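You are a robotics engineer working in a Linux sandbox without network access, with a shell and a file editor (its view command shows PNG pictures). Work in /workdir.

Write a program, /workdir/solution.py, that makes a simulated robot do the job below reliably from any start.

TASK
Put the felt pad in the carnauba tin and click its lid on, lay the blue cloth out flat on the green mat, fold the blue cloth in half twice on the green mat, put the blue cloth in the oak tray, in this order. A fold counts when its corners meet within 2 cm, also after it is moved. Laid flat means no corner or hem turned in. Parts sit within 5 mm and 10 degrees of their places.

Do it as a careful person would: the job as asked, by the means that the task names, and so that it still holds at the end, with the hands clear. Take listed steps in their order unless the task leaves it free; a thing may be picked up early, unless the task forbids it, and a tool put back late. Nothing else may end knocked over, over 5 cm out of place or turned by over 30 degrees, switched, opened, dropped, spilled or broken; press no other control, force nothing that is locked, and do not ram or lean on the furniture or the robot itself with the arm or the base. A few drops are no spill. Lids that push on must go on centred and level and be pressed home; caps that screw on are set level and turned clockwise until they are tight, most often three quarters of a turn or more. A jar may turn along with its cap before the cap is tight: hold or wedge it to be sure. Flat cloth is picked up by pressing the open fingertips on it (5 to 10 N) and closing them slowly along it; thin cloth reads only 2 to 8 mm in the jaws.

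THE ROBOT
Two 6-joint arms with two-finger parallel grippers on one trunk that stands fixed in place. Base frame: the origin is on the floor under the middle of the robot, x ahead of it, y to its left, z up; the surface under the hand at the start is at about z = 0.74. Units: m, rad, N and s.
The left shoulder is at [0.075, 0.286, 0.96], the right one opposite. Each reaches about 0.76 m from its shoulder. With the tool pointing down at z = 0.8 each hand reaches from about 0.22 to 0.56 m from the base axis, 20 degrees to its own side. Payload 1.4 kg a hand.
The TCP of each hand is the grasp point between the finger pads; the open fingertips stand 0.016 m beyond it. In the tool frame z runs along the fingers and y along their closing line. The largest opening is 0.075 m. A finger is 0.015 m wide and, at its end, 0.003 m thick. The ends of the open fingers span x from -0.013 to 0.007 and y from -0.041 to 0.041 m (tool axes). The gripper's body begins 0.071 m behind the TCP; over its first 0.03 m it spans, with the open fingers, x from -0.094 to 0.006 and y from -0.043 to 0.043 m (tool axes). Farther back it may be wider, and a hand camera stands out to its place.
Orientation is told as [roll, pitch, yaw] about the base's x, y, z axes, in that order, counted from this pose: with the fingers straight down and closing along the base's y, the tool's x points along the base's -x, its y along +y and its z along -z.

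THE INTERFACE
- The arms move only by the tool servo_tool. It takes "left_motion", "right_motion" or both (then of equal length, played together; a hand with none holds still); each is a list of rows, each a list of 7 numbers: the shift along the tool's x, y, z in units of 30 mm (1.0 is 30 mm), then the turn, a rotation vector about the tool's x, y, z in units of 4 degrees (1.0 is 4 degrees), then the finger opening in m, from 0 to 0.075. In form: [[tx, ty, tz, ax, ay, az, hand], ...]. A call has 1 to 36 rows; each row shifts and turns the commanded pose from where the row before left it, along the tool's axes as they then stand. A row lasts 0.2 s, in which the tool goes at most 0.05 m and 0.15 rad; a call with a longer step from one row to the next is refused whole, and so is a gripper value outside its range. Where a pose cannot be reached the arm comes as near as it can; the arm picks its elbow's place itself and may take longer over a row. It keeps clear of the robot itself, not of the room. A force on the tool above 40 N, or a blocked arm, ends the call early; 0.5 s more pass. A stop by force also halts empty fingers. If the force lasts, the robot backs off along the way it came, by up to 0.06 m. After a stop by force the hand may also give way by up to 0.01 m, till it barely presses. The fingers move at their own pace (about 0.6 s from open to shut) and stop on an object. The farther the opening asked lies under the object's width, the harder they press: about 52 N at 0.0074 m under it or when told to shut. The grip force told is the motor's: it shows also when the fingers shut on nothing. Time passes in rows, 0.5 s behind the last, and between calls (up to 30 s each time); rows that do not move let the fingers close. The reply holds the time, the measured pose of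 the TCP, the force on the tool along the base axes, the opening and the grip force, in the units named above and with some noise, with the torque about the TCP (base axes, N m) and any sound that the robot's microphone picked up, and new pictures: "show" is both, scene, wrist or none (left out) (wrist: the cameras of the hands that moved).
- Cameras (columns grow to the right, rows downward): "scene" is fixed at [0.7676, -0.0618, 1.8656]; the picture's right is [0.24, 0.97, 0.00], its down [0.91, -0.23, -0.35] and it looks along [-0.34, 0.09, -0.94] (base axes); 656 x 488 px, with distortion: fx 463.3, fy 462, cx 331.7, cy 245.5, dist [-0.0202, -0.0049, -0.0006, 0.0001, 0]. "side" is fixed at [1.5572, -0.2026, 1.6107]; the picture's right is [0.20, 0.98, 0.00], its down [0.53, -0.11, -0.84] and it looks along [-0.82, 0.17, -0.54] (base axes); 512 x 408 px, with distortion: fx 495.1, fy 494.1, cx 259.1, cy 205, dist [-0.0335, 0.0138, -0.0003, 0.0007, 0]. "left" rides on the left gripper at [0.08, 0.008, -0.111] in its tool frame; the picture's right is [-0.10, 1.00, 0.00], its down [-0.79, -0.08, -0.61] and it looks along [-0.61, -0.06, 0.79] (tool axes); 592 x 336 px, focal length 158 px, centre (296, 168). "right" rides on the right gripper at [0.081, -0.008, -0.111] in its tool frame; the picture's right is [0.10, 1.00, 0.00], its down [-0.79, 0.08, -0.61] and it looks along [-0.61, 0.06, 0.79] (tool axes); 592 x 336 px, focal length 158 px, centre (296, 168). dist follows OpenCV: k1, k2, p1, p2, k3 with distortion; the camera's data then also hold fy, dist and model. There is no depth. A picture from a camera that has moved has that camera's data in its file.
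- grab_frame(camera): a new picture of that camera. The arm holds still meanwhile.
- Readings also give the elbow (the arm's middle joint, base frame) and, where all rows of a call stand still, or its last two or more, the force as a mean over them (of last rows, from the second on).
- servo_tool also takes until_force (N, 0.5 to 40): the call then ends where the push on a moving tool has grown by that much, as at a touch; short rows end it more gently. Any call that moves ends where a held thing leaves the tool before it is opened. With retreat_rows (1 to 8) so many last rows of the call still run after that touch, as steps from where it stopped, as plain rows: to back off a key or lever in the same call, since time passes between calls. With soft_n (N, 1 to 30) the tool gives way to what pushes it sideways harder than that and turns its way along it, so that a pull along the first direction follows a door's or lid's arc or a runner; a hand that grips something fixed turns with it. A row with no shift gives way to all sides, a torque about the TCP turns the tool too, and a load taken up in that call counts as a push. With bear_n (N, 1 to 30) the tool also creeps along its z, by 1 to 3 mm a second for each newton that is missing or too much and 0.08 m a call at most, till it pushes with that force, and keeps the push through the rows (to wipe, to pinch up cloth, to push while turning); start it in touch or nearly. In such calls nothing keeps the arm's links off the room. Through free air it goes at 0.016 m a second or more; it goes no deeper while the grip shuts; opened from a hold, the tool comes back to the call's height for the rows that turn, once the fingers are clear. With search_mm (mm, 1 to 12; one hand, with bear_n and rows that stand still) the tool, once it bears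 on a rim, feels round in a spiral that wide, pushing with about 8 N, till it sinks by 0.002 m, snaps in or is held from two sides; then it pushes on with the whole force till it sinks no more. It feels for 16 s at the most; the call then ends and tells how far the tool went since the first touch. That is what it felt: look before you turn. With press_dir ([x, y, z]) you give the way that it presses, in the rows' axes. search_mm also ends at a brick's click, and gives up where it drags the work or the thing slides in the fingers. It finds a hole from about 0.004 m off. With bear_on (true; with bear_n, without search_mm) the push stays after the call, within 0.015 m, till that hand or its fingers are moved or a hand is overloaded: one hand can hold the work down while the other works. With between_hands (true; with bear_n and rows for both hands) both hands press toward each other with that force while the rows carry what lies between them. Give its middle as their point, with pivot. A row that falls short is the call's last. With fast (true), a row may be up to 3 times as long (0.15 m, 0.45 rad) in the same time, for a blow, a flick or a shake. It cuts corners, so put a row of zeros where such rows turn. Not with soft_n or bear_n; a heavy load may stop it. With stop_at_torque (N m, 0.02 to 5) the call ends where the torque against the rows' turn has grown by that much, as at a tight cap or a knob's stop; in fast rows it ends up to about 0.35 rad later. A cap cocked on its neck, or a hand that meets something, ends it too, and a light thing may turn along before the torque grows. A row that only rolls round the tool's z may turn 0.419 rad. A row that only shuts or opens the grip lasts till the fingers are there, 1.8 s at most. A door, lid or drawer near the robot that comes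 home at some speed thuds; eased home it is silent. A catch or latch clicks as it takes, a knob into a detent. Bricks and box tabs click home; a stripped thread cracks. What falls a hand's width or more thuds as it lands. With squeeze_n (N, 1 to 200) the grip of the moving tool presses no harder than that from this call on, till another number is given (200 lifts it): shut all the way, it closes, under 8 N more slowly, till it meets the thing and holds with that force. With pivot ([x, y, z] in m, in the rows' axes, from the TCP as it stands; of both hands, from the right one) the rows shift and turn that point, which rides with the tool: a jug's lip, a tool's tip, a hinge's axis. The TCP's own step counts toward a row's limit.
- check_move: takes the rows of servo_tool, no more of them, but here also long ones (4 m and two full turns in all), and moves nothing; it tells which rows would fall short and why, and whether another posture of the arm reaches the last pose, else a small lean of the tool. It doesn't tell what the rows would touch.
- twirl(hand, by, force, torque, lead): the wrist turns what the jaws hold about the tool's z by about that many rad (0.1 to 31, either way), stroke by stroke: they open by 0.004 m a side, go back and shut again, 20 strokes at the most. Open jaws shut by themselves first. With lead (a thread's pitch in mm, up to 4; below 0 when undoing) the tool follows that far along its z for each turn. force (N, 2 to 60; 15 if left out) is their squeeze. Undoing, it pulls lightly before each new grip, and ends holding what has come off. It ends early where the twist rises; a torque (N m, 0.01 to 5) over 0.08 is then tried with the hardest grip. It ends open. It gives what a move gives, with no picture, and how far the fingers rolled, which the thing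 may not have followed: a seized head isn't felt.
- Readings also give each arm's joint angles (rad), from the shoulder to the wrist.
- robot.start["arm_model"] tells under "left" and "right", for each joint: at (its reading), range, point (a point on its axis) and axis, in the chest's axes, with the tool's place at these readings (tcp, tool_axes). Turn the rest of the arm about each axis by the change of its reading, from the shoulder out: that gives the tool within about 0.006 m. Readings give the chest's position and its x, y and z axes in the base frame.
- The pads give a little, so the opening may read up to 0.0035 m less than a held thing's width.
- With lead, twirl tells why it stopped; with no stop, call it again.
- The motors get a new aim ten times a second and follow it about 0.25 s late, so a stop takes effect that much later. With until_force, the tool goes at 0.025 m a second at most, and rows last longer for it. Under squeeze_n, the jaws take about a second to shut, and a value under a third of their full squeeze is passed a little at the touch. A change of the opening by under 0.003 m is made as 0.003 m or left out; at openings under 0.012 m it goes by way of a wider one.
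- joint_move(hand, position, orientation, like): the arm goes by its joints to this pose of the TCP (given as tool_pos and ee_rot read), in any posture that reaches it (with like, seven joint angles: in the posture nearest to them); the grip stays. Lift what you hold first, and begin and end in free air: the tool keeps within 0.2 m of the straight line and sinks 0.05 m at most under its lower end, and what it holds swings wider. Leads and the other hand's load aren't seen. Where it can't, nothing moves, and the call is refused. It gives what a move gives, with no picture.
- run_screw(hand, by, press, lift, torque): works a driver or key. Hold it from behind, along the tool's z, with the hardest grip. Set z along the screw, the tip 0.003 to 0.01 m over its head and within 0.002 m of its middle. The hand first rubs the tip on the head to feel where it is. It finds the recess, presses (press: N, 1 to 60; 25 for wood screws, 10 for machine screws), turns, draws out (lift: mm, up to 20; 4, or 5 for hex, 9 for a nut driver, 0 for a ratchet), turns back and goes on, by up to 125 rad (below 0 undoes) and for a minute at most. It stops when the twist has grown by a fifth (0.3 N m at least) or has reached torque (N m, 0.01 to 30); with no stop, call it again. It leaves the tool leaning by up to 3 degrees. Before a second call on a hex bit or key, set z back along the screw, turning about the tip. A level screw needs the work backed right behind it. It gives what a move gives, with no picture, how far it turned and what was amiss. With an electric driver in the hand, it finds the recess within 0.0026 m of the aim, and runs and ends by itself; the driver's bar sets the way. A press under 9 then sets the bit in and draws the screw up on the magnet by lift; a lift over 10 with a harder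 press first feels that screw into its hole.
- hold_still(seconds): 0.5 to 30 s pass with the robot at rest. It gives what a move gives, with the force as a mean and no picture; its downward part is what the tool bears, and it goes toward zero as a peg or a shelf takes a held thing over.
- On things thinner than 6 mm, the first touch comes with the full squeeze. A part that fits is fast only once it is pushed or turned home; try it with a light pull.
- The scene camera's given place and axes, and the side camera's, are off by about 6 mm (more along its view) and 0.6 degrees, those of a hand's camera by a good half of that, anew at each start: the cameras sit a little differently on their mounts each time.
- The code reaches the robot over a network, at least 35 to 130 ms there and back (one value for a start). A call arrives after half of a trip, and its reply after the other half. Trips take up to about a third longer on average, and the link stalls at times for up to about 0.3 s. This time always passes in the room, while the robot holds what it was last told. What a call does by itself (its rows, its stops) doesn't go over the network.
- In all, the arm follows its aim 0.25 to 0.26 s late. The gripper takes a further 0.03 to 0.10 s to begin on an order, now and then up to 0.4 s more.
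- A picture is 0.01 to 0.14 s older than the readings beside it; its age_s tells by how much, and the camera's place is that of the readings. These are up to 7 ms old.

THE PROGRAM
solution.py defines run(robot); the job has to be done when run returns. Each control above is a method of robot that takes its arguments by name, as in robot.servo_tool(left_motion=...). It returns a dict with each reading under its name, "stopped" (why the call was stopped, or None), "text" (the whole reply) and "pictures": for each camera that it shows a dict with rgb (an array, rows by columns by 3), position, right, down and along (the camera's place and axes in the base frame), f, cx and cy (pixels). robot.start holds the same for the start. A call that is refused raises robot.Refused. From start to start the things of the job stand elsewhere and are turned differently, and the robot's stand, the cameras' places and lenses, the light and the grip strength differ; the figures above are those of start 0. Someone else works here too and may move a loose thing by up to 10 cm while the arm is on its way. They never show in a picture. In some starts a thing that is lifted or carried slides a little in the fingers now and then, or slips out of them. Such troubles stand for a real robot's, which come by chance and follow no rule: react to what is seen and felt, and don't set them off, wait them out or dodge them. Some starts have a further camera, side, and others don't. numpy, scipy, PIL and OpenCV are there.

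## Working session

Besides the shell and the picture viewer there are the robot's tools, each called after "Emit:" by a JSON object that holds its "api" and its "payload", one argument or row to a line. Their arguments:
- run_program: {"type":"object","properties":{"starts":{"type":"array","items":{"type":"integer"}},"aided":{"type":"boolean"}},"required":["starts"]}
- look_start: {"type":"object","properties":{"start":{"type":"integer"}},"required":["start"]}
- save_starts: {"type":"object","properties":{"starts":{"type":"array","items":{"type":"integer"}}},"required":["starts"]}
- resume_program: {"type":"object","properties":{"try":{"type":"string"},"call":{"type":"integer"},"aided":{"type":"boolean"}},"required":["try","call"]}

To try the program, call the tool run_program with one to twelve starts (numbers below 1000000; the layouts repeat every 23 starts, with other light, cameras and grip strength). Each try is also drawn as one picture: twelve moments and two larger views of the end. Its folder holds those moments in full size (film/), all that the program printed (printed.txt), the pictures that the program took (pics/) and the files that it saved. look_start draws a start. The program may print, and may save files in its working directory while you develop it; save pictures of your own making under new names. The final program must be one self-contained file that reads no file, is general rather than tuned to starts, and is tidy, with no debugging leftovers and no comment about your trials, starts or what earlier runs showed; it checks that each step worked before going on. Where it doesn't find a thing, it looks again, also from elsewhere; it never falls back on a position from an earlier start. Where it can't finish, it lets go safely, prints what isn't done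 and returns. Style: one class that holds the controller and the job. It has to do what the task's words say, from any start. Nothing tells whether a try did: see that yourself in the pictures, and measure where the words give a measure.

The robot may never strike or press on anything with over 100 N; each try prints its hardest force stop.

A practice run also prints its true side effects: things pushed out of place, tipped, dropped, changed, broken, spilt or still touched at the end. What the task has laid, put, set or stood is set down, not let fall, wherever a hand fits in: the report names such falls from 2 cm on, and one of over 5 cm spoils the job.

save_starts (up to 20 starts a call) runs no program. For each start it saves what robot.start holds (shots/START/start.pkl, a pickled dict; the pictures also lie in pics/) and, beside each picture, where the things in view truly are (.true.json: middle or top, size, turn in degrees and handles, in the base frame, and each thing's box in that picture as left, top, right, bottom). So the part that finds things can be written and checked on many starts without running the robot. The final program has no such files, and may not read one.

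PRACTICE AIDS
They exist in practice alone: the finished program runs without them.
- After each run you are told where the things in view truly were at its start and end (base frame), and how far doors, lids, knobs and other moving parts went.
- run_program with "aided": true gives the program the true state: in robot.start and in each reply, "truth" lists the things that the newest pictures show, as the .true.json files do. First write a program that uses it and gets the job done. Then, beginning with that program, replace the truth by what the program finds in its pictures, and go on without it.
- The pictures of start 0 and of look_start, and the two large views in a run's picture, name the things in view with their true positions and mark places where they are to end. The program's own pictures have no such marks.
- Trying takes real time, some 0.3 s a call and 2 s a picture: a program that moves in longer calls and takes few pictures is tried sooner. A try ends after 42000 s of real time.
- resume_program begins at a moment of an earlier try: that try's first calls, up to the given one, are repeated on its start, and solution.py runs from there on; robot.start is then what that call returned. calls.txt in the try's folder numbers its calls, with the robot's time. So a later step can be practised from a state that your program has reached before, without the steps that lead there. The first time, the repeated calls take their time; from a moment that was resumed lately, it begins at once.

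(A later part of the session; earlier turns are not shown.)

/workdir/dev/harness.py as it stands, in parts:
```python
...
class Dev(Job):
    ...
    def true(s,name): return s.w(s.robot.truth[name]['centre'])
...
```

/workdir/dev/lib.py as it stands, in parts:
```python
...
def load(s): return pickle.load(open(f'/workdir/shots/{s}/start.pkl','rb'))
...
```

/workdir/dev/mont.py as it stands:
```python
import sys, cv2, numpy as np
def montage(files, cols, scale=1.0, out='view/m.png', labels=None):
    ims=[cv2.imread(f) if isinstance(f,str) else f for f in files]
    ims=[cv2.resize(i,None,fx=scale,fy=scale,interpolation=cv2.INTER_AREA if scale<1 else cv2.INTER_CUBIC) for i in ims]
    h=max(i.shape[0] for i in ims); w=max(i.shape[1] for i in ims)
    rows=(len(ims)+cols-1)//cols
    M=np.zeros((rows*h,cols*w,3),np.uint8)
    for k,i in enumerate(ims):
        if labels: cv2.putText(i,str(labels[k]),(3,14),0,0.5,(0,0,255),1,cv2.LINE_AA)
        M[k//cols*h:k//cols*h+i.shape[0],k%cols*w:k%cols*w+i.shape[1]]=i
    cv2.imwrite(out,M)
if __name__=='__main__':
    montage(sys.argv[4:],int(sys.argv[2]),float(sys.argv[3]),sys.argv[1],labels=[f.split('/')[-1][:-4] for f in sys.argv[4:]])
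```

```bash
cd /workdir; cat src/30_vision.py src/42_cloth_vision.py
```

```text
# ---------------------------------------------------------------- pictures

def camera_pose(picture):
    axes = np.array([picture["right"], picture["down"], picture["along"]]).T
    return pose_of(picture["position"], Rotation.from_matrix(axes).as_matrix())


def distorted(view, flat):
    k1, k2, p1, p2, k3 = view["dist"]
    x, y = flat[..., 0], flat[..., 1]
    r2 = x * x + y * y
    scale = 1 + r2 * (k1 + r2 * (k2 + r2 * k3))
    return np.stack([x * scale + 2 * p1 * x * y + p2 * (r2 + 2 * x * x),
                     y * scale + 2 * p2 * x * y + p1 * (r2 + 2 * y * y)], axis=-1)


def project(view, points):
    local = carried(np.linalg.inv(view["pose"]), points)
    flat = local[..., :2] / np.maximum(local[..., 2:], 1e-3)
    return (distorted(view, flat) if view["dist"].any() else flat) * view["focal"] + view["centre"]


def sight_lines(view, pixels):
    """Rays through the pixels, in the camera's axes."""
    seen = (np.asarray(pixels, float) - view["centre"]) / view["focal"]
    flat = seen.copy()
    for _ in range(4 if view["dist"].any() else 0):
        flat += seen - distorted(view, flat)
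    return at_height(flat, 1.0)


def on_plane(view, pixels, height):
    rays = sight_lines(view, pixels) @ view["pose"][:3, :3].T
    origin = view["pose"][:3, 3]
    return (origin + rays * (height - origin[2]) / np.minimum(rays[..., 2:], -1e-3))[..., :2]


def sample(image, pixels):
    """The image at a 2-D array of pixel places; NaN outside of it."""
    return cv2.remap(image.astype(np.float32), pixels.astype(np.float32), None, cv2.INTER_LINEAR,
                     borderMode=cv2.BORDER_CONSTANT, borderValue=(np.nan,) * 4)


def grid(middle, reach, step):
    """A square of places on the table; its rows run with x, its columns with y."""
    line = np.arange(-reach, reach + step / 2, step)
    return np.stack(np.meshgrid(line, line, indexing="ij"), axis=-1) + np.asarray(middle)[:2]


def pixel_grid(view):
    return np.moveaxis(np.indices(view["rgb"].shape[:2])[::-1], 0, -1)


def chroma(rgb):
    """Logarithms of red and of blue against green."""
    logs = np.log(cv2.GaussianBlur(rgb, (0, 0), 0.7) + 6)
    return logs[..., ::2] - logs[..., 1:2]


def disc(radius):
    return cv2.getStructuringElement(cv2.MORPH_ELLIPSE, (2 * int(radius) + 1,) * 2)


def morph(mask, operation, radius):
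    return cv2.morphologyEx(mask.astype(np.uint8), operation, disc(radius)) > 0


def largest_patch(mask):
    labels, count = ndimage.label(mask)
    return labels == 1 + np.bincount(labels.ravel())[1:].argmax() if count else mask


def outlines(mask):
    found = cv2.findContours(mask.astype(np.uint8), cv2.RETR_EXTERNAL, cv2.CHAIN_APPROX_NONE)[0]
    return [line[:, 0].astype(float) for line in sorted(found, key=len, reverse=True)]


def over_bench(view):
    places = on_plane(view, pixel_grid(view), TABLE)
    return (abs(places[..., 0] - 0.52) < 0.36) & (abs(places[..., 1] + 0.08) < 0.55)


def mat_tint(view, mat):
    """The mat's colour in this camera, found as what is greener than the bench; None if unseen."""
    colours, light, bench = chroma(view["rgb"]), view["rgb"].min(axis=2), over_bench(view)
    if bench.sum() < 2000:
        return None
    white = np.median(colours[bench & (light >= np.percentile(light[bench], 85))], axis=0)
    green = bench & (colours < white - 0.05).all(axis=2) & (light > 40)
    if mat is not None:
        green &= abs(into_frame(mat, on_plane(view, pixel_grid(view), TABLE))).max(axis=2) < MAT / 2
    return np.median(colours[green], axis=0) if green.sum() > 2500 else None


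def mat_edge(view):
    """Pixels, to a fraction, where the mat borders on the bare bench."""
    green = (length(view["colour"]) < 0.09) & over_bench(view) & (view["grey"] > 40)
    steps = np.arange(-4, 4.01, 0.25)
    found = [np.empty((0, 2))]
    for line in outlines(morph(green, cv2.MORPH_OPEN, 2)):
        if len(line) < 60:
            break
        normal = unit(np.roll(line, -4, axis=0) - np.roll(line, 4, axis=0))[:, ::-1] * [-1, 1]
        across = line[:, None] + steps[:, None] * normal[:, None]
        grey, beyond = sample(view["grey"], across), sample(view["colour"], across)[:, -3]
        dark, bright = grey[:, :5].mean(axis=1), grey[:, -6:].mean(axis=1)
        good = (bright > 1.2 * dark) & (beyond > 0.03).all(axis=1) & np.isfinite(grey).all(axis=1)
        rise = (grey[good] - dark[good, None]) / (bright - dark)[good, None]
        offset = steps[-1] + 0.125 - 0.25 * np.clip(2 * rise - 0.5, 0, 1).sum(axis=1)
        found.append(line[good] + offset[:, None] * normal[good])
    found = np.concatenate(found)
    return found[::max(1, len(found) // 70)]


def off_mat_edge(pose, rays, mat):
    """By what angle each ray of a camera passes the nearest edge of the mat."""
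    corners = carried(np.linalg.inv(pose), at_height(rectangle(mat, MAT), TABLE))
    normals = np.cross(corners, np.roll(corners, -1, axis=0))
    misses = rays @ (normals / length(normals[:, :2])[:, None]).T
    return misses[np.arange(len(rays)), abs(misses).argmin(axis=1)]


def find_mat(view):
    """The mat's frame; None unless enough of its edge shows."""
    edge = on_plane(view, mat_edge(view), TABLE)
    if len(edge) < 40:
        return None
    bounds = np.percentile(edge, [4, 96], axis=0)

    def misfit(frame):
        return abs(into_frame(frame, edge)).max(axis=1) - MAT / 2

    fits = [least_squares(misfit, [*middle, yaw], loss="cauchy", f_scale=0.004)
            for middle in (bounds[0] + MAT / 2, bounds[1] - MAT / 2) for yaw in (-0.4, 0, 0.4)]
    best = min(fits, key=lambda fit: fit.cost)
    return np.r_[best.x[:2], wrapped(best.x[2], np.pi / 2)] if np.median(abs(best.fun)) < 0.006 else None


def gripper_shape(views, expected):
    """The open gripper's pixels in its own camera, and those of its two fingertips."""
    ends, levels = [], []
    for view, (column, row) in product(views, expected.astype(int)):
        patch = cv2.resize(view["grey"][row - 18:row + 29, column - 20:column + 21], None, fx=4, fy=4,
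                           interpolation=cv2.INTER_CUBIC)
        levels.append((np.percentile(patch[-20:], 10) + np.percentile(patch[:50], 25)) / 2)
        rows, columns = np.nonzero(largest_patch(patch <= levels[-1]))
        end = np.array([columns[rows < rows.min() + 6].mean() + 0.5, rows.min()])
        ends.append(end / 4 - 0.5 + [column - 20, row - 18])
    grey = np.percentile([view["grey"] for view in views], 70, axis=0)
    body = largest_patch(morph(grey < np.percentile(levels, 70), cv2.MORPH_OPEN, 1))
    return morph(ndimage.binary_fill_holes(body), cv2.MORPH_DILATE, 4), np.median(np.reshape(ends, (-1, 2, 2)), axis=0)

# ---------------------------------------------------------------- the cloth in pictures

def cloth_outline(view, mat):
    """Places 2 mm apart round the cloth, anticlockwise; None if it does not show."""
    places = grid(mat[:2] + [0.0, 0.05], 0.6, 0.002)
    blue = (from_above(view, "blue", places, TABLE + 0.003) > BLUE) & (into_frame(mat, places)[..., 0] > -MAT / 2 - 0.05)
    mask = largest_patch(morph(morph(blue, cv2.MORPH_OPEN, 1), cv2.MORPH_CLOSE, 5))
    if mask.sum() < 1000:
        return None
    line = ndimage.gaussian_filter1d(outlines(mask)[0], 1.5, axis=0, mode="wrap")
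    line = places[0, 0] + 0.002 * line[:, ::-1]
    along = np.cumsum(length(line - np.roll(line, 1, axis=0)))
    steps = np.arange(0, along[-1], 0.002)
    return np.stack([np.interp(steps, along, part, period=along[-1]) for part in line.T], axis=-1)


def spread_of(outline):
    """The share of the cloth's area that its outline covers."""
    return cv2.contourArea(outline.astype(np.float32)) / CLOTH ** 2


def tips_of(outline):
    """Where the outline juts out: place, inner angle and the way inward."""
    ahead = unit(np.roll(outline, -20, axis=0) - np.roll(outline, -4, axis=0))
    behind = unit(np.roll(outline, 20, axis=0) - np.roll(outline, 4, axis=0))
    angles = (bearing(behind) - bearing(ahead)) % (2 * np.pi)
    chords = length(np.roll(outline, -14, axis=0) - np.roll(outline, 14, axis=0))
    sharpest = (chords == ndimage.minimum_filter1d(chords, 21, mode="wrap")) & (angles < 2.6)
    return [Tip(outline[index], angles[index], heading(bearing(ahead[index]) + angles[index] / 2))
            for index in np.flatnonzero(sharpest)]


def near_any(tip, places):
    return any(length(tip.place - place) < 0.06 for place in places)


def pairs_of(outline, spent):
    """Pairs of tips for the two hands, with how unlike neighbouring corners they are, the likeliest first.

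    Tips at places that are spent count less. Each pair tells whether the cloth lies beyond it.
    """
    pairs = []
    for left, right in permutations(tips_of(outline), 2):
        hem, bulge = left.place - right.place, aside(left.place, right.place, outline)
        if abs(bearing(hem) - np.pi / 2) < 1.3 and 0.18 < length(hem) < 1.12 * CLOTH:
            flaws = (abs(length(hem) - CLOTH) + min(bulge.max(), -bulge.min()) + 0.01 * (bulge.mean() < 0)
                     + 0.04 * (abs(left.angle - np.pi / 2) + abs(right.angle - np.pi / 2))
                     + 0.02 * (near_any(left, spent) + near_any(right, spent)) ** 3)
            pairs.append((flaws, {"left": left, "right": right}, bulge.mean() > 0))
    return sorted(pairs, key=lambda pair: pair[0])


def four_corners(outline):
    """Corners of the four straight sides that fit the outline, and how far it strays from them."""
    box = cv2.boxPoints(cv2.minAreaRect(outline.astype(np.float32) * 1000)) / 1000
    corners = box[np.argsort(bearing(box - box.mean(axis=0)))].astype(float)
    corners = np.roll(corners, -np.argmax([unit(second - first)[0] for first, second in sides_of(corners)]), axis=0)
    for _ in range(3):
        gaps = abs(np.array([aside(first, second, outline) for first, second in sides_of(corners)]))
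        lines = []
        for side in range(4):
            points = outline[gaps.argmin(axis=0) == side].astype(np.float32) * 1000
            if len(points) < 10:
                return corners, CLOTH
            dx, dy, x, y = cv2.fitLine(points, cv2.DIST_L1, 0, 0.01, 0.01).ravel()
            lines.append([dy, -dx, (dx * y - dy * x) / 1000])
        crossings = np.cross(np.roll(lines, 1, axis=0), lines)
        if abs(crossings[:, 2]).min() < 0.5:
            return corners, CLOTH
        corners = (crossings[:, :2] / crossings[:, 2:]).astype(float)
    return corners, max(gaps.min(axis=0).max(), 0.7 * length(outline[:, None] - corners).min(axis=0).max())


def corner_tip(corners, index):
    ways = unit(corners[[index - 1, (index + 1) % 4]] - corners[index])
    return Tip(corners[index], np.pi / 2, unit(ways.sum(axis=0)))


def side_middle(view, first, second):
    """The middle of a side of the cloth: at the woven stripe next to halfway, where one shows."""
    middle, along = (first + second) / 2, unit(second - first)
    steps, depths = np.arange(-0.024, 0.0241, 0.001), np.linspace(0.008, 0.03, 12)
    places = middle + steps[:, None, None] * along + depths[:, None] * heading(bearing(along) + np.pi / 2)
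    light = sample(view["rgb"][..., 0], project(view, at_height(places, TABLE + 0.004))).mean(axis=1)
    light = ndimage.gaussian_filter1d(light, 2)
    return middle + steps[light.argmax()] * along * (light.max() > 1.15 * np.median(light))


def halving_line(view, corners):
    """A tip for each hand at the middles of the left and right sides, such that the hands face each other."""
    right, left = side_middle(view, *corners[:2]), side_middle(view, *corners[2:])
    across = unit(right - left)
    return {"left": Tip(left, np.pi, across, bearing(across)), "right": Tip(right, np.pi, -across, bearing(-across))}


def outer_corners(view, tip, height):
    """The two of the cloth's own corners that lie farthest to either side of a tip of several layers."""
    places = grid(tip.place, 0.07, 0.001)
    mask = largest_patch(morph(from_above(view, "blue", places, height) > 0.7 * BLUE, cv2.MORPH_CLOSE, 3))
    if not mask.any():
        raise RuntimeError("the corner of the cloth was not found")
    ways = heading(bearing(-tip.inward) + np.array([-0.5, 0.5]))
    return places[mask][(places[mask] @ ways.T).argmax(axis=0)]


def shortfalls(outline):
    """How far the outline stays short of each of its four corners."""
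    return length(outline[:, None] - four_corners(outline)[0]).min(axis=0)


def is_open(outline):
    """Whether all four sides of the cloth show, whatever its corners do."""
    corners = four_corners(outline)[0]
    return spread_of(outline) > 0.78 and abs(length(np.roll(corners, 1, axis=0) - corners) - CLOTH).max() < 0.05


def misshape(outline, size):
    """How far an outline is from a rectangle of this size along x and y."""
    corners, stray = four_corners(outline)
    sides = length(np.roll(corners, -1, axis=0) - corners)
    return max(stray, abs(sides - np.tile(size, 2)).max() / 2)
```

```bash
cd /workdir; cat src/60_tray.py; cat dev/full.py; cat solution.py
```

```text
    def views_of(self, place, height):
        """Pictures of a place, one after the other: the scene camera's, then the right hand's from above."""
        self.park()
        yield self.look("scene")
        for shift in ([0.0, 0.0], [-0.06, 0.06], [0.0, -0.08]):
            point = at_height(place + shift, TABLE + height)
            self.travel({"right": self.nearest_to("right", leaning(point, outward("right", point), -0.4))}, rest=1)
            yield self.look("right")

    # ------------------------------------------------------------ the tray

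    def see_tray(self, near):
        for view in self.views_of(near, 0.2):
            tray = find_tray(view, self.mat)
            if tray is not None:
                self.tray = tray
                return
        raise RuntimeError("the oak tray was not found")

    def wall_grip(self, goal):
        """The poses from and to which to slide the tray, by the wall that lies most in line with its middle."""
        grips = []
        for side, along in product(np.pi * np.array([0.5, 1, 1.5]), np.linspace(-0.07, 0.07, 8)):
            wall = TRAY_WALL * heading(side) + along * heading(side + np.pi / 2)
            first, last = from_frame(self.tray, wall), from_frame(goal, wall)
            facing = outward("right", (first + last) / 2)
            yaw = facing + wrapped(self.tray[2] + side + np.pi / 2 - facing, np.pi)
            ends = [self.reaching("right", at_height(place, TRAY_FLOOR + 0.015), yaw=yaw + angle)
                    for place, angle in ((first, 0), (last, wrapped(goal[2] - self.tray[2])))]
            if all(end is not None for end in ends):
                lever = abs(aside(first, last, from_frame(self.tray, [0.04, 0])))
                grips.append((lever + 0.3 * max(end[2, 2] for end in ends), *ends))
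        if not grips:
            raise RuntimeError("the tray is out of reach")
        return min(grips, key=lambda grip: grip[0])[1:]

    def slide_tray(self, goal):
        """Slides the tray over the bench into this frame."""
        for within in (0.012, 0.016, 0.02, 0.028, 0.036):
            if length(goal[:2] - self.tray[:2]) < within and abs(wrapped(goal[2] - self.tray[2])) < 6 * within:
                return
            start, end = self.wall_grip(goal)
            self.travel({"right": shifted(start, 0.025 * UP)}, opening=0.028)
            self.settle({"right": shifted(start, 0.025 * UP)}, within=0.003)
            self.go("right", start, speed=0.08)
            self.go("right", None, opening=0.0, squeeze_n=200)
            if self.width("right") > 0.004:
                self.go("right", end, speed=0.06, rest=2)
                self.go("right", shifted(end, np.clip(end[:3, 3] - self.tip("right"), -0.04, 0.04)), speed=0.06)
                self.go("right", self.pose("right"))
            self.let_go("right", opening=0.024)
            self.see_tray(goal[:2])
        raise RuntimeError("the tray would not slide")

    def plan_bench(self):
        """Chooses where the tray stands during the work, and over which corner of its well the cloth will come."""
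        reach = from_frame(self.tray, list(product((-TRAY_OUTER, TRAY_LEDGE), (-TRAY_OUTER, TRAY_OUTER))))
        away = min(0, self.spot[1] - CLOTH / 2 - 0.045 - reach[:, 1].max())
        plans = []
        for corner, hindrance in ((-1, 0.6), (1, 0.15), (3, 0.0), (5, 0.0)):
            way = self.tray[2] + corner * np.pi / 4
            start = self.tray[0] + RUN_UP * np.cos(way)
            ahead = np.clip(start, max(self.mat[0] - 0.12, 0.35), 0.6) - start
            plans.append((abs(wrapped(way - np.pi / 2)) + hindrance + 4 * abs(ahead), ahead, corner * np.pi / 4))
        _, ahead, self.entry = min(plans)
        to_bench_edge = min(0, self.mat[0] - MAT / 2 - 0.015 - reach[:, 0].min())
        return self.tray + [max(ahead, to_bench_edge), away, 0]

    # ------------------------------------------------------------ pad, tin and lid

    def spy(self, view, thing, near, reach):
        """The middle of the top of pad or lid, if it shows near a place."""
        for within in (reach, 0.02):
            on_tin = thing is LID and length(near - self.tin) < 0.02
            level = SEAT if on_tin else level_at(self.tray, near)
            near = find_round(view, thing, near, within, level, thing.look)
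            if near is None:
                return None
        return at_height(near, level + thing.height)

    def seek(self, thing):
        middle = from_frame(self.tray, [0.07, 0])
        for view in self.views_of(middle, 0.16):
            top = self.spy(view, thing, middle, 0.3)
            if top is not None:
                return top
        raise RuntimeError(f"the {thing.name} was not found")

    def views_of_tin(self):
        for height in (0.035, 0.06):
            above = self.reaching("right", at_height(self.tin, RIM + height), 0.2)
            if above is None:
                raise RuntimeError("the tin is out of reach")
            self.travel({"right": above}, height=above[2, 3], opening=OPEN, rest=1)
            yield self.look("right")

    def seek_tin(self):
        """Finds the open tin on the tray's ledge, and measures its place from close by."""
        ledge = from_frame(self.tray, [(TRAY_OUTER + TRAY_LEDGE) / 2, 0])
        for view in self.views_of(ledge, 0.16):
            self.tin = find_round(view, TIN, ledge, 0.12, LEDGE_TOP, TIN.look)
            for close in () if self.tin is None else self.views_of_tin():
                place = find_round(close, TIN, self.tin, 0.03, LEDGE_TOP, TIN.look)
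                if place is not None:
                    self.tin = place
                    return
        raise RuntimeError("the tin was not found")

    def grip_round(self, top, opening):
        """The pose at a round thing's top that keeps the fingers off tin and walls, with a lean that suits the tin."""
        def cramped(twist):
            fingers = rectangle(np.r_[top[:2], outward("right", top) + twist], (0.024, opening + 0.01))
            walls = abs(abs(into_frame(self.tray, fingers)).max(axis=1) - TRAY_WALL) - 0.005
            return 0.002 * abs(twist) - min(walls.min(), length(fingers - self.tin).min() - 0.034, 0.006)

        twists = sorted(np.arange(-1.5, 1.6, 0.25), key=cramped)
        for twist_at_tin, twist, lean in product((0, -0.4, -0.8, 0.8), twists, np.arange(0.1, 0.8, 0.04)):
            grip = leaning(top, outward("right", top) + twist, lean)
            at_tin = leaning(at_height(self.tin, SEAT), outward("right", self.tin) + twist_at_tin, lean)
            if all(self.can_reach("right", shifted(pose, up * UP)) for pose in (grip, at_tin) for up in (-0.02, 0.05)):
                return grip, at_tin
        raise RuntimeError("a part lies out of reach")

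    def fetch(self, thing):
        """Picks pad or lid up once it stays where it was seen; the pose that holds it on the tin's seat, or None."""
        top, opening = self.seek(thing), 2 * thing.radius + 0.016
        for _ in range(5):
            grip, at_tin = self.grip_round(top, opening)
            self.travel({"right": shifted(grip, 0.012 * UP)}, height=TRAY_TOP + 0.045, opening=opening, rest=2)
            seen, top = top, self.spy(self.look("right"), thing, top[:2], 0.12)
            if top is None:
                top = self.seek(thing)
            elif length(top - seen) < 0.008:
                break
        else:
            return None
        self.settle({"right": placed(grip, top + 0.005 * UP)})
        self.settle({"right": placed(grip, top - thing.bite * UP)}, tries=2)
        self.go("right", None, opening=0.0, squeeze_n=thing.squeeze)
        depth = top[2] - self.tip("right")[2]
        if self.holds(thing):
            self.go("right", placed(grip, at_height(top, max(top[2], TRAY_TOP + thing.height))), speed=0.1)
        if self.holds(thing):
            return shifted(at_tin, (thing.height - depth) * UP)
        self.let_go("right", opening=opening)
        return None

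    def holds(self, thing):
        return -0.011 < self.width("right") - 2 * thing.radius < 0.005

    def bring(self, thing, seated):
        """Carries pad or lid over the tin; the seated pose, corrected for how it sits in the fingers, or None."""
        above = shifted(seated, 0.02 * UP)
        self.go("right", shifted(above, at_height(0.06 * unit(self.tip("right")[:2] - self.tin), 0)), above,
                speed=0.1, rest=1)
        view = self.look("right")
        tip = self.tip("right")
        middle = find_round(view, thing, tip, thing.radius / 2, tip[2] + SEAT - seated[2, 3], "felt", "metal")
        if not self.holds(thing):
            self.let_go("right", opening=OPEN)
            return None
        return seated if middle is None else shifted(seated, at_height(tip[:2] - middle, 0))

    def release_pad(self, seated):
        """Feels for the tin's mouth with the pad, and lets go as low as the fingers can still open over the rim."""
        for miss in FEELING:
            at_rim = placed(seated, at_height(from_frame(np.r_[seated[:2, 3], yaw_of(seated)], 1.5 * miss), RIM))
            self.settle({"right": shifted(at_rim, 0.016 * UP)}, within=0.001)
            self.settle({"right": shifted(at_rim, 0.005 * UP)}, tries=2)
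            if self.tip("right")[2] < RIM + 0.009:
                break
        for height in (0.009, 0.013, 0.017):
            self.go("right", None, opening=0.048)
            if self.width("right") > 0.045:
                break
            self.go("right", None, opening=0.0)
            self.settle({"right": shifted(at_rim, height * UP)}, tries=2)
        self.withdraw("right")

    def pad_is_seated(self):
        return any(find_round(view, PAD, self.tin, 0.008, WAX, PAD.look) is not None for view in self.views_of_tin())

    def stroke_rim(self, angle):
        """Passes the shut fingers over the tin from one side, so that a pad that caught on its rim tips in."""
        over = self.nearest_to("right", leaning(at_height(self.tin, RIM + 0.007), outward("right", self.tin), 0.1))
        beside = shifted(over, at_height(0.055 * heading(yaw_of(over) + angle), 0))
        self.travel({"right": beside}, opening=0.0)
        self.go("right", over, speed=0.04)

    def put_pad_in_tin(self):
        self.seek_tin()
        for _ in range(6):
            seated = self.fetch(PAD)
            seated = None if seated is None else self.bring(PAD, seated)
            if seated is not None:
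                self.release_pad(seated)
            for angle in np.pi * np.array([0, 1, 0.5, -0.5, 0]):
                if self.pad_is_seated():
                    return
                if seated is not None:
                    self.stroke_rim(angle)
        raise RuntimeError("the pad would not go into the tin")

    def seat_lid(self, seated):
        """Hooks the tilted lid over the tin's near rim and rolls it level; tells whether it sank onto its seat."""
        yaw, middle = yaw_of(seated), at_height(self.tin, SEAT + LID.height / 2)

        def held(out, up, tilt=0.0):
            swing = tilted(pose_of(middle, np.eye(3)), yaw, tilt) @ shifted(seated, -middle)
            return shifted(swing, at_height(out * heading(yaw), up))

        self.go("right", held(-0.008, 0.027, 0.33))
        self.settle({"right": held(-0.008, 0.012, 0.33)})
        self.settle({"right": held(0.003, 0.011, 0.33)})
        self.go("right", held(0.008, 0.001), held(0.0, -0.005), rows=6, rest=1)
        return self.tip("right")[2] < seated[2, 3] + 0.004

    def press_home(self):
        """Bears down harder and harder until a click is heard, then eases off."""
        pose = self.pose("right")
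        for force in range(9, 46, 4):
            if self.clicked or not self.go("right", pushing("right", pose, -force * UP), rows=2):
                break
        self.go("right", pose, rows=3)

    def put_lid_on(self):
        for _ in range(5):
            seated, self.clicked = self.fetch(LID), False
            for miss in FEELING:
                aim = None if seated is None else self.bring(LID, seated)
                if aim is None:
                    break
                if self.seat_lid(shifted(aim, turn("z", yaw_of(aim)) @ at_height(miss, 0))) or self.clicked:
                    self.press_home()
                if self.clicked:
                    break
                self.go("right", shifted(aim, 0.03 * UP), speed=0.08)
            else:
                in_well = shifted(seated, at_height(self.tray[:2] - self.tin, TRAY_FLOOR - SEAT))
                self.travel({"right": self.nearest_to("right", in_well)}, height=RIM + 0.03, speed=0.1)
            self.let_go("right", opening=OPEN)
            if self.clicked and any(self.spy(view, LID, self.tin, 0.02) is not None for view in self.views_of_tin()):
                return
        raise RuntimeError("the lid would not click on")

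from harness import *
def run_no(): return int(os.path.basename(os.getcwd())[:3])
def S(x): return str((np.asarray(x)*1000).round().astype(int).tolist()).replace(' ','')
def inside(*names): return next((f.name for f in traceback.extract_stack() if f.name in names),None)
def faults(v):
    t=v['truth']['blue cloth']
    if t.get('lies_open',0)<.7: return '%d%%'%(100*t.get('lies_open',0))
    o=cloth_outline(v,v['mat']); c,_=four_corners(o); T=to_world(v['mat'],v['truth'],t['own_corners']); s=''
    for i in (0,3,1,2):
        k=length(T[:,:2]-c[i]).argmin(); d=length(T[k,:2]-c[i])*1000
        s+=('.' if d<16 else '%d%s'%(d,'u' if T[k,2]<TABLE+.0016 else 'o'))+('/' if i==3 else '')
    return '%d(%s)'%(1000*misshape(o,(CLOTH,CLOTH)),s)
class TimeUp(BaseException): pass
class Lab(Dev):
    cap=1e9
    def see_cloth(s):
        o=super().see_cloth(); s.before=s.corners(); did=s.__dict__.pop('did',None)
        if did in('f1','sw'): s.half(did,o)
        elif did: s.views[-1]['tag']=did; print('OFF',s.__dict__.pop('who','')+did+faults({**s.views[-1],**s.scene}))
        if s.robot.t>s.cap and inside('flatten'): raise Exception('cap')
        return o
    def plan_lay(s,o,sp,turn):
        p=super().plan_lay(o,sp,turn); s.did='U' if turn else 'a'; return p
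    def hang_out(s,*a): s.did='H'; super().hang_out(*a)
    def smooth(s,*a): s.did='S'; super().smooth(*a)
    def halve(s,*a): s.did='f1'; super().halve(*a)
    def pinch(s,tips,*a):
        T=s.before[:,:2]; s.nips=0; r=super().pinch(tips,*a)
        s.who=''.join((lambda d:str(d.argmin()) if d.min()<.038 else '~' if d.min()<.07 else 'x')(length(T-s.grips[h][:2,3])) for h in tips if s.grips.get(h) is not None)+'+'*(s.nips-1)+'!'*(not r)
        if inside('fold_over'): s.mark('nip')
        return r
    def nip(s,*a): s.nips+=1; super().nip(*a)
    def set_down(s,*h,**k):
        if inside('flatten') and not s.holding(*h): s.who=s.__dict__.get('who','')+'?'
        if inside('fold_over'): s.mark('swept')
        super().set_down(*h,**k)
    def swivel(s,*a): s.did='sw'; super().swivel(*a)
    def order(s): a=s.half0; o=np.lexsort((a[:,2],a[:,0]>a[:,0].mean())); return o[[2,3,1,0]]
    def fold_over(s,*a,**k): s.half0=s.before; super().fold_over(*a,**k)
    def settle(s,g,*a,**k):
        super().settle(g,*a,**k)
        if traceback.extract_stack()[-2].name=='fold_over': s.mark('laid')
    def mark(s,tag):
        s.look('left','ar'); s.views[-1]['label']=tag; t=s.corners()[s.order()]-s.tip('left')
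        print('OFF',tag,S(t[2:] if tag=='nip' else t[:2,:2]),*(['w%.1f/%.0f'%(s.width(h)*1000,s.squeeze(h)) for h in SIDE] if tag=='laid' else []))
    def half(s,tag,o):
        s.views[-1]['tag']=tag; t=s.corners(); D=length(t[:,None]-t)
        pr=sorted([(a,b) if t[a,2]>t[b,2] else (b,a) for a in range(4) for b in range(a) if D[a,b]<.12],key=lambda p:-t[p[0],1])
        print('OFF',tag,'#%d'%s.robot.n,S([t[a]-t[b] for a,b in pr]) if tag=='f1' else '','m'+S(min(misshape(o,(CLOTH/2,CLOTH)),misshape(o,(CLOTH,CLOTH/2)))))
    def see_square(s,a):
        try: super().see_square(a)
        finally: s.views[-1]['tag']='f2'
        _,tip,d=s.square; t=s.corners()[s.order()]; q=np.c_[into_frame(np.r_[t[0,:2],bearing(-tip.inward)-np.pi/4],t),t[:,2]-t[0,2]]
        print('OFF #%d'%s.robot.n,traceback.extract_stack()[-2].name[:2],'saw',S(d),'=%.0f'%(length(t[:,None]-t).max()*1000),S(q[1:]) if not inside('line_up') else '')
    def put_lid_on(s):
        super().put_lid_on(); print('OFF t%d'%s.robot.t,S(s.true('carnauba tin lid')-s.true('carnauba wax tin')))
    def fold_twice(s,c):
        print('OFF NL #%d t%d'%(s.robot.n,s.robot.t),'z'+S(s.corners()[:,2]-TABLE))
        try: return super().fold_twice(c)
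        except RuntimeError as e: print('OFF',e); raise
    def stow_cloth(s): print('OFF STOW #%d'%s.robot.n); super().stow_cloth(); print('OFF DONE t%d'%s.robot.t)
class Once(Lab):
    def fold_cloth(s): s.slide_tray(s.plan_bench()); s.fold_twice(s.flatten())
class Cloth(Once):
    def put_pad_in_tin(s): pass
    def put_lid_on(s): pass
    def tidy_up(s): pass
import sys; sys.path.insert(0,'/workdir/dev')
from full import *
class X(Cloth):
    cap=420
    def fold_over(s,c): super().fold_over(c,opening=(.058,.072)[start_no()%2])
    def square_up(s): pass
def run(robot): drive(robot,lambda j: j.run(),cls=X)
```

```bash
cd /workdir; cat dev/harness.py; cat dev/gv.py dev/wv.py dev/of.py
```

```text
import sys, os, time, pickle, copy, traceback, shutil, re
sys.path[:0]=['/workdir','/workdir/dev']
import job
from job import *
np.set_printoptions(precision=3,suppress=True,linewidth=220)
class Spy:
    def __init__(s,robot): s.r=robot; s.start=robot.start; s.Refused=robot.Refused; s.n=0; s.truth={}; s.take(robot.start); s.job=None; s.states={}; s.t=robot.start.get('time_s',0)
    def take(s,r):
        for t in r.get('truth') or []: s.truth[t['name']+(' floor' if t['name']=='oak tray' and 'top' in t else '')]=t
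    def __getattr__(s,name):
        def f(**kw):
            if s.job: s.states[s.n]={k:(v if k=='gripper' else copy.deepcopy(v)) for k,v in s.job.__dict__.items() if k not in('robot','views','scene')}
            t=time.time(); r=getattr(s.r,name)(**kw); s.n+=1; s.take(r)
            if name in('servo_tool','joint_move'):
                j=s.job; j.note(r); who=[f.name for f in traceback.extract_stack()[:-1] if f.name not in('play','move','go','travel')][-1]
                extra=[l for l in r['text'].split('\n') if 'reach' in l or not re.match(r'(left|right)[_ ]|time_s|chest|stopped in',l)]
                print(f"#{s.n} t{r['time_s']:.0f}+{r['time_s']-s.t:.1f} {who}",*[f"{h[0]}{j.tip(h)} F{np.round(r[h+'_wrist_force']).astype(int)} w{r[h+'_gripper_width']*1000:.1f} g{r[h+'_grasp_force']:.0f}" for h in SIDE if h+'_motion' in kw or kw.get('hand')==h],(r['stopped'] or '')[:175],*extra)
                s.t=r['time_s']
            return r
        return f
class Dev(Job):
    def __init__(s,robot,state=None):
        spy=Spy(robot); s.views=[]
        if state is None: super().__init__(spy)
        else: s.__dict__.update(state); s.robot=spy
        spy.job=s
    def look(s,camera,tag=None):
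        v=super().look(camera); tag=tag or traceback.extract_stack()[-2].name
        name=f'v/{s.robot.n:03d}_{camera}_{tag}.png'; os.makedirs('v',exist_ok=True); cv2.imwrite(name,v['rgb'][:,:,::-1].astype(np.uint8))
        s.views.append(dict({k:x for k,x in v.items() if k not in('rgb','grey','colour','blue')},name=name,n=s.robot.n,camera=camera,tag=tag,tint=s.tint[camera],truth=copy.deepcopy(s.robot.truth),mat=s.mat,tray=s.tray,hands={h:s.pose(h) for h in SIDE},widths={h:s.width(h) for h in SIDE}))
        return v
    def snap(s,tag,*cams):
        for c in cams:
            try: s.look(c,tag)
            except s.robot.Refused: pass
        if 'blue cloth' in s.robot.truth: print('   ',tag,s.corners().round(3).tolist(),s.robot.truth['blue cloth'].get('lies_open'),s.robot.truth['blue cloth']['top_z'])
    def w(s,p): return to_world(s.mat,s.robot.truth,p)
    def corners(s): return s.w(s.robot.truth['blue cloth']['own_corners'])
    def true(s,name): return s.w(s.robot.truth[name]['centre'])
    def fit_arm(s,hand,views):
        t=time.process_time(); r=super().fit_arm(hand,views); print('fit',hand,'px',r,'cpu %.1f'%(time.process_time()-t),((s.errors[hand]-USUAL_ERRORS)/ERROR_SPREAD).round(1)); return r
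def to_world(mat,truth,p):
    p=np.array(p,float); m=truth['green mat']['top']; p[...,:2]=from_frame(mat,p[...,:2]-m[:2]); return p
def start_no(): return int(re.search(r'start(\d+)',os.getcwd()).group(1))
def drive(robot,fn,resume=None,cls=Dev):
    out=sys.stdout; sys.stdout=open('log.txt','w',buffering=1); shutil.copy('/workdir/job.py','job_used.py'); t=time.time()
    j=cls(robot,state_at(*resume) if resume else None); msg=None
    if resume: j.robot.n=resume[1]
    try: msg=fn(j)
    except Exception as e: traceback.print_exc(file=sys.stdout); msg='EXC '+repr(e)
    finally:
        j.robot.states[j.robot.n]={k:v for k,v in j.__dict__.items() if k not in('robot','views','scene')}
        pickle.dump(j.views,open('views.pkl','wb')); pickle.dump(j.robot.states,open('states.pkl','wb')); print('RESULT',msg); sys.stdout=out
    print(msg or '','real %.0f cpu %.0f'%(time.time()-t,time.process_time()))
def views(run,pick=lambda v:True):
    for v in pickle.load(open(f'/workdir/runs/{run}/views.pkl','rb')):
        if not pick(v): continue
        v['rgb']=cv2.imread(f'/workdir/runs/{run}/'+v['name'])[:,:,::-1].astype(np.float32); v['grey']=v['rgb'].mean(2)
        v['colour']=chroma(v['rgb'])-(v['tint'] if v['tint'] is not None else (-.15,-.22)); v['blue']=v['colour'][...,1]-v['colour'][...,0]
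        yield v
def top(v,middle,reach,step=0.001,z=TABLE):
    return np.nan_to_num(sample(v['rgb'],project(v,at_height(grid(middle,reach,step),z))))[:,:,::-1].astype(np.uint8).copy()
def offline(run,n):
    j=Job.__new__(Job); j.__dict__.update(state_at(run,n)); return j
def state_at(run,n):
    S=pickle.load(open(f'/workdir/runs/{run}/states.pkl','rb')); return dict(dict(grips={}),**S[n])|dict(aim=S[n-1]['aim'],opening=S[n-1]['opening'])
# rows of wrist crops + scene close-ups: gv.py regex cols size runs...
import sys; sys.path.insert(0,'/workdir/dev')
from harness import *
from mont import montage
def close(v,S,reach=None):
    c=to_world(v['mat'],v['truth'],v['truth']['blue cloth']['own_corners']) if 'blue cloth' in v['truth'] else []; o=cloth_outline(v,v['mat'])
    if o is None: o=rectangle(v['mat'],.6)
    m=(o.min(0)+o.max(0))/2; r=reach or np.ptp(o,axis=0).max()/2+.02
    im=top(v,m,r,2*r/(S-1))[:S,:S].copy()
    for p in c: cv2.circle(im,tuple(int(x) for x in ((p[:2]-m+r)/(2*r)*S)[::-1]),2,(0,0,255),-1)
    return im
def cell(v,S): return close(v,S) if v['camera']=='scene' else cv2.resize(v['rgb'][60:220,216:376,::-1].astype(np.uint8),(S,S),interpolation=cv2.INTER_CUBIC)
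if __name__=='__main__':
    S=int(sys.argv[3]); L=[(cell(v,S),f"{r[:3]}/{r.split('start')[1]}:{v['n']}") for r in sys.argv[4:] for v in views(r,lambda v:re.fullmatch(sys.argv[1],v['tag']))]
    montage([x[0] for x in L],int(sys.argv[2]),1,labels=[x[1] for x in L])
import sys,glob; sys.path.insert(0,'/workdir/dev')
from full import *
labs,cols,W=sys.argv[1],int(sys.argv[2]),int(sys.argv[3]); T=[]
for a in sys.argv[4:]:
  for p in sorted(glob.glob(f'runs/{a}' if '_' in a else f'runs/{a}_*')):
    for v in views(p[5:],lambda v:re.search(labs,v['camera']+'.'+v.get('label',v['tag']))):
        cam=v['camera']; c=to_world(v['mat'],v['truth'],v['truth']['blue cloth']['centre'])
        u,w=project(v,c).round().astype(int); r={'scene':70,'side':55}.get(cam,100)
        if cam in SIDE: u,w=296,100
        im=cv2.resize(np.clip(np.pad(v['rgb'],((r,r),(r,r),(0,0)))[w:w+2*r,u:u+2*r,::-1]*1.2,0,255).astype(np.uint8),(W,W),interpolation=cv2.INTER_CUBIC)
        cv2.putText(im,p[5:].replace('_start','/')+' '+cam+' '+v.get('label',v['tag']),(3,14),0,.45,(0,0,255),1); T.append(im)
T+=[T[0]*0]*(-len(T)%cols); cv2.imwrite('view/m.png',np.vstack([np.hstack(T[i:i+cols]) for i in range(0,len(T),cols)]))
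import sys,glob,os
for a in sys.argv[1:]:
  for p in sorted(glob.glob(f'/workdir/runs/{a}' if '_' in a else f'/workdir/runs/{a}_*'),key=lambda p:int(p.split('start')[1])):
    r=os.path.basename(p); print(r[:3]+'/'+r.split('start')[1],' | '.join(l[4:].strip() for l in open(p+'/log.txt') if l.startswith(('OFF','RESULT EXC','Stopped'))).replace('| NL','\n   '))
```

```bash
cd /workdir; python dev/of.py 157; tail -30 runs/157_start21/log.txt | cut -c1-220
```

```text
157/0 3+H51% | 3xa66% | 3~a60% | 1H42% | 1xa60% | 23a24(58o./..) | S36(60o./16u.) | 10a20(21o./..) | S18(17o18u/..) | S20(.25u/..) | 23a11(../..) | S10(../..) | LT EXC Exception('cap')
157/1 3H45% | 3~a53% | 21+a8(../..) | S4(../..) | 30a5(../..) | S3(../..) 
    #118 t226 z[8,4,3,1] | f1 #140 [[0,1,7],[13,2,6]] m5 | sw #147  m3 | nip [[2,21,-5],[3,20,-6]] | laid [[73,3],[70,16]] w4.5/23 w4.5/28 | swept [[20,-4],[18,9]] | #177 fo saw 11 =52 [[-3,13,5],[-34,13,15],[-48,8,18]] | STOW #177 | #183 li saw 15 =52 | #189 li saw 17 =53 | #206 st saw 13 =25 [[7,6,0],[21,14,0],[4,14,6]] | DONE t408
157/2 xH37% | ~0a41% | xH30% | ~0a33% | ~0a50% | 2H33% | ~0a49% | 1H40% | 1~a56% | 23a27(.24u/45u.) | LT EXC Exception('cap')
157/3 3+H34% | 3~?a45% | 21a10(../..) | S6(../..) | S3(../..) | 30+a12(../..) | S11(16o./..) | S3(../..) 
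    #155 t284 z[9,6,2,1] | f1 #177 [[1,-1,3],[1,1,10]] m4 | sw #184  m3 | nip [[2,21,1],[2,18,-5]] | laid [[72,13],[64,20]] w4.3/24 w4.3/24 | swept [[43,-11],[37,-2]] | #214 fo saw 20 =61 [[-9,6,9],[-49,-1,14],[-61,-4,7]] | STOW #214 | #220 li saw 16 =60 | #226 li saw 14 =61 | #244 st saw 4 =96 [[-6,17,1],[-51,15,8],[-94,8,13]] | DONE t478
157/5 xH41% | 23a325(281o./..) | 30a7(../..) | S5(../..) | S4(../..) 
    #104 t192 z[5,10,1,1] | f1 #125 [[0,0,2],[1,-1,6]] m4 | sw #132  m4 | nip [[1,20,-1],[3,25,-7]] | laid [[70,9],[71,10]] w4.5/30 w4.5/57 | swept [[19,15],[20,15]] | #164 fo saw 9 =56 [[0,1,6],[-37,7,21],[-52,6,21]] | STOW #164 | #170 li saw 12 =59 | #176 li saw 14 =61 | #193 st saw 6 =71 [[4,1,4],[-30,7,8],[-66,14,9]] | DONE t397
157/6 3H28% | 3~a47% | 21a14(../..) | S3(../..) | 30a6(../..) | S3(../..) 
    #128 t240 z[1,1,5,3] | f1 #146 [[2,-4,6],[0,-4,2]] m5 | sw #153  m5 | nip [[2,19,7],[-2,11,-10]] | laid [[55,9],[52,12]] w4.3/17 w4.6/22 | swept [[15,3],[13,7]] | #183 fo saw 4 =18 [[-3,4,1],[7,5,8],[0,0,18]] | STOW #183 | #189 li saw 4 =18 | #195 li saw 5 =18 | #201 li saw 4 =17 | #207 li saw 5 =17 | #213 li saw 6 =17 | #234 st saw 6 =15 [[1,-1,1],[10,6,3],[12,6,5]] | DONE t475
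157/7 3H41% | 31+a56% | 30a9(../..) | S5(../..) | S3(../..) | 21a8(../..) | S5(../..) | S3(../..) 
    #150 t299 z[5,6,3,1] | f1 #170 [[1,2,6],[3,4,9]] m4 | sw #177  m4 | nip [[1,20,-2],[1,19,-4]] | laid [[75,5],[67,13]] w4.7/35 w3.9/23 | swept [[7,13],[-2,19]] | #206 fo saw 21 =63 [[-7,9,4],[-32,8,14],[-61,6,12]] | STOW #206 | #212 li saw 19 =66 | #218 li saw 19 =65 | #224 li saw 18 =67 | #240 st saw 13 =67 [[2,18,0],[27,13,29],[-39,18,21]] | DONE t499
157/11 3H37% | 31+a45% | 32a46% | 31a46% | 21a44% | 3H39% | 3xa59% | 01a25(43o31u/17o20o) | 3H47% | LT EXC Exception('cap')
157/12 xH25% | 0H38% | ~~a57% | 1~+a27(61u./56o.) | 03+a20(38o./16o.) | S17(../..) | S10(../..) | S15(../..) | 12a9(../..) | S12(../..) | S7(../..) | 03a10(../..) | LT EXC Exception('cap')
157/16 ~H28% | 20+a38% | 21+a56(.43u/18o61u) | 10+a38(.50u/.25o) | 23a24(../.65o) | S23(.18u/.61o) | S22(../.58u) | 1H37% | 13a45% | LT EXC Exception('cap')
157/20 2H40% | 2~a69% | 30a5(../..) | S7(../..) | S3(../..) 
    #106 t190 z[6,7,2,1] | f1 #130 [[-3,0,3],[1,4,10]] m4 | sw #137  m4 | nip [[2,13,7],[2,21,3]] | laid [[71,6],[58,15]] w4.2/17 w9.5/14 | swept [[36,7],[24,16]] | #178 fo saw 28 =56 [[-12,10,7],[-40,11,15],[-53,12,12]] | STOW #178 | #184 li saw 28 =55 | #190 li saw 25 =56 | #208 st saw 6 =48 [[-9,7,7],[-32,8,14],[-46,9,8]] | DONE t400
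157/21 ~H30% | ped: a place lies out of reach. Not done: cloth laid flat and folded twice; cloth into the tray.
OFF ~H30%
#51 t82+6.1 hover l[0.445 0.339 0.793] F[1 0 0] w38.0 g0 r[0.489 0.033 0.793] F[-4 -2  0] w38.0 g0 
#52 t82+0.8 sweep l[0.446 0.338 0.762] F[ 0 -1  1] w38.0 g0 r[0.492 0.034 0.765] F[0 0 0] w38.0 g0 
#53 t83+1.0 settle l[0.444 0.338 0.757] F[0 0 0] w38.0 g0 r[0.49  0.032 0.754] F[2 0 0] w38.0 g0 
#54 t84+1.0 settle r[0.489 0.034 0.754] F[0 0 0] w38.0 g0 
#55 t86+1.3 sweep l[0.444 0.34  0.744] F[-1  1  8] w38.0 g0 r[0.49  0.031 0.744] F[2 1 6] w38.0 g0 
#56 t88+2.4 sweep l[0.438 0.338 0.744] F[-1  0  9] w9.2 g13 r[0.491 0.031 0.744] F[ 1 -1  8] w7.8 g0 
#57 t89+1.3 sweep r[0.491 0.031 0.744] F[ 0 -1  8] w4.7 g0 
#58 t91+1.5 sweep r[0.491 0.03  0.744] F[ 0 -1  7] w2.7 g9 
#59 t92+0.8 sweep l[0.439 0.338 0.746] F[0 1 4] w9.1 g11 r[0.491 0.034 0.745] F[-4 -1  0] w2.9 g9 
#60 t93+1.3 sweep l[0.442 0.338 0.758] F[ 0  2 -1] w7.8 g0 r[0.489 0.033 0.756] F[1 0 0] w2.9 g9 stopped in row 2 (left hand): the held thing left the tool; the commanded pose is now the measured one
#61 t94+0.8 aim_here l[0.442 0.338 0.758] F[0 0 0] w7.8 g0 
#62 t94+0.8 aim_here r[0.489 0.033 0.756] F[0 0 0] w2.9 g9 
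#63 t95+0.7 sweep l[0.442 0.338 0.759] F[ 0  0 -1] w7.8 g0 r[0.489 0.033 0.756] F[3 1 0] w2.9 g9 
#64 t96+0.8 sweep l[0.444 0.334 0.759] F[0 0 0] w47.8 g0 
#65 t97+1.0 settle l[0.444 0.333 0.757] F[0 0 0] w47.8 g0 
#66 t98+1.3 sweep l[0.444 0.333 0.743] F[0 0 7] w47.8 g0 
#67 t101+2.9 sweep l[0.437 0.334 0.743] F[ 1  0 10] w11.6 g29 
#68 t102+0.8 sweep l[0.439 0.333 0.746] F[1 0 2] w10.4 g22 
#69 t103+1.0 sweep l[0.439 0.332 0.756] F[ 1  0 -1] w10.1 g20 
#70 t107+4.4 sweep l[0.268 0.149 1.074] F[ 0 -1  1] w10.1 g21 r[ 0.27  -0.118  1.075] F[1 0 0] w2.9 g8 
#71 t108+0.9 sweep l[0.269 0.163 1.075] F[ 0 -1  0] w10.1 g21 r[ 0.267 -0.133  1.074] F[0 1 0] w2.9 g9 
#72 t109+1.0 sweep l[0.269 0.177 1.076] F[ 0 -1  1] w10.1 g21 r[ 0.284 -0.146  1.076] F[-1  1 -1] w2.9 g9 
#73 t110+1.0 sweep l[0.269 0.186 1.077] F[ 0 -3  1] w10.1 g20 r[ 0.298 -0.156  1.081] F[-1  3 -1] w2.9 g8 
#74 t112+1.2 sweep l[0.269 0.206 1.076] F[0 0 1] w6.6 g0 r[ 0.315 -0.175  1.081] F[0 1 0] w2.9 g9 stopped in row 2 (left hand): the held thing left the tool; the commanded pose is now the measured one
#75 t112+0.8 aim_here l[0.269 0.206 1.077] F[-1  0  1] w6.6 g0 
#76 t113+0.8 aim_here r[ 0.314 -0.174  1.08 ] F[ 1 -1  0] w2.9 g9 
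#77 t114+0.7 sweep l[0.27  0.208 1.076] F[-1  0  0] w6.6 g0 r[ 0.316 -0.175  1.081] F[ 1 -1  0] w2.9 g9 
Stopped: a place lies out of reach. Not done: cloth laid flat and folded twice; cloth into the tray.
RESULT None
```

```bash
cd /workdir; python dev/gv.py '[aUSH]' 14 110 157_start2 157_start11 157_start16 157_start0 157_start12; python -c "
import json,glob
print(json.load(open(sorted(glob.glob('/workdir/shots/3/pics/*scene*true.json'))[0])))"
```

```text
{'time_s': 0.0, 'things': [{'name': 'felt pad', 'centre': [0.401, -0.523, 0.757], 'size': [0.041, 0.041, 0.019], 'yaw': -14.0, 'tilt': 0, 'foot_top_z': [0.748, 0.767], 'box': [180, 194, 198, 211]}, {'name': 'carnauba tin lid', 'centre': [0.433, -0.668, 0.765], 'size': [0.057, 0.056, 0.013], 'yaw': -104.0, 'tilt': 0, 'foot_top_z': [0.758, 0.771], 'box': [120, 178, 144, 200]}, {'name': 'blue cloth', 'centre': [0.461, 0.138, 0.758], 'corners': [[0.39, 0.073, 0.755], [0.565, 0.102, 0.741], [0.507, 0.263, 0.741], [0.371, 0.168, 0.742]], 'top_z': 0.799, 'own_corners': [[0.41, 0.177, 0.741], [0.369, 0.083, 0.746], [0.565, 0.102, 0.741], [0.507, 0.263, 0.741]], 'lies_open': 0.27, 'box': [376, 294, 453, 381]}, {'name': 'green mat', 'top': [0.42, -0.18, 0.74], 'size': [0.44, 0.44], 'yaw': -90.0}, {'name': 'oak tray', 'top': [0.426, -0.506, 0.748], 'size': [0.208, 0.208], 'yaw': -14.0}, {'name': 'carnauba wax tin', 'centre': [0.34, -0.646, 0.769], 'size': [0.052, 0.052, 0.042], 'yaw': -14.0, 'tilt': 0, 'foot_top_z': [0.748, 0.79], 'box': [143, 148, 169, 172]}, {'name': 'oak tray', 'centre': [0.416, -0.547, 0.756], 'size': [0.228, 0.312, 0.032], 'yaw': -14.0, 'tilt': 0, 'foot_top_z': [0.74, 0.772], 'box': [104, 134, 253, 277]}]}
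```

View /workdir/view/m.png

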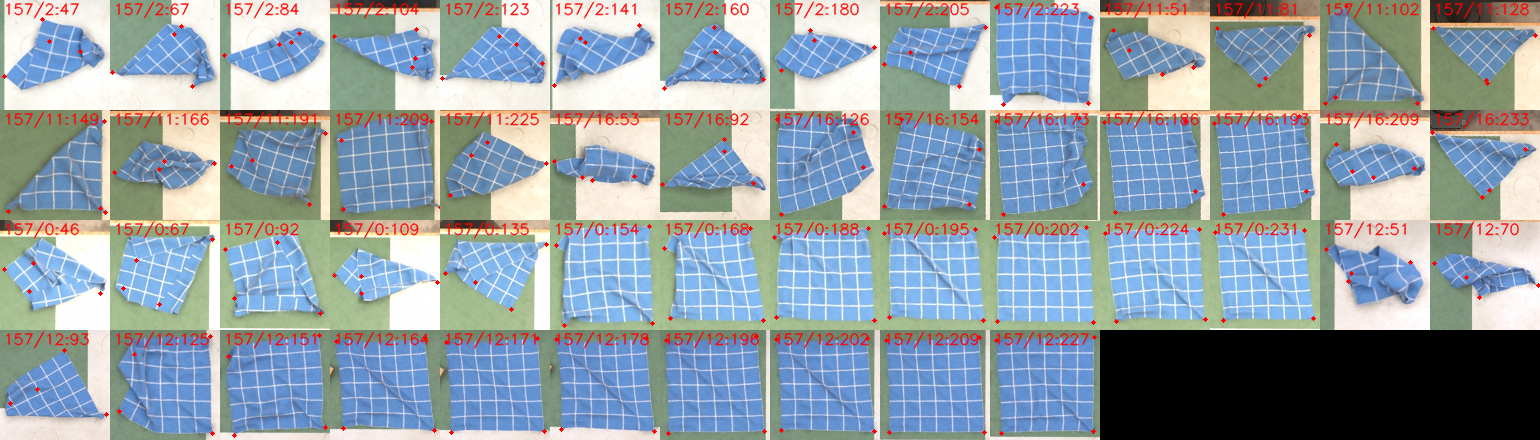

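```bash
cd /workdir; python dev/wv.py 'left.(nip|laid|swept)' 6 250 157_start1 157_start3 157_start5 157_start6 157_start7 157_start20
```

```text
(no output)
```

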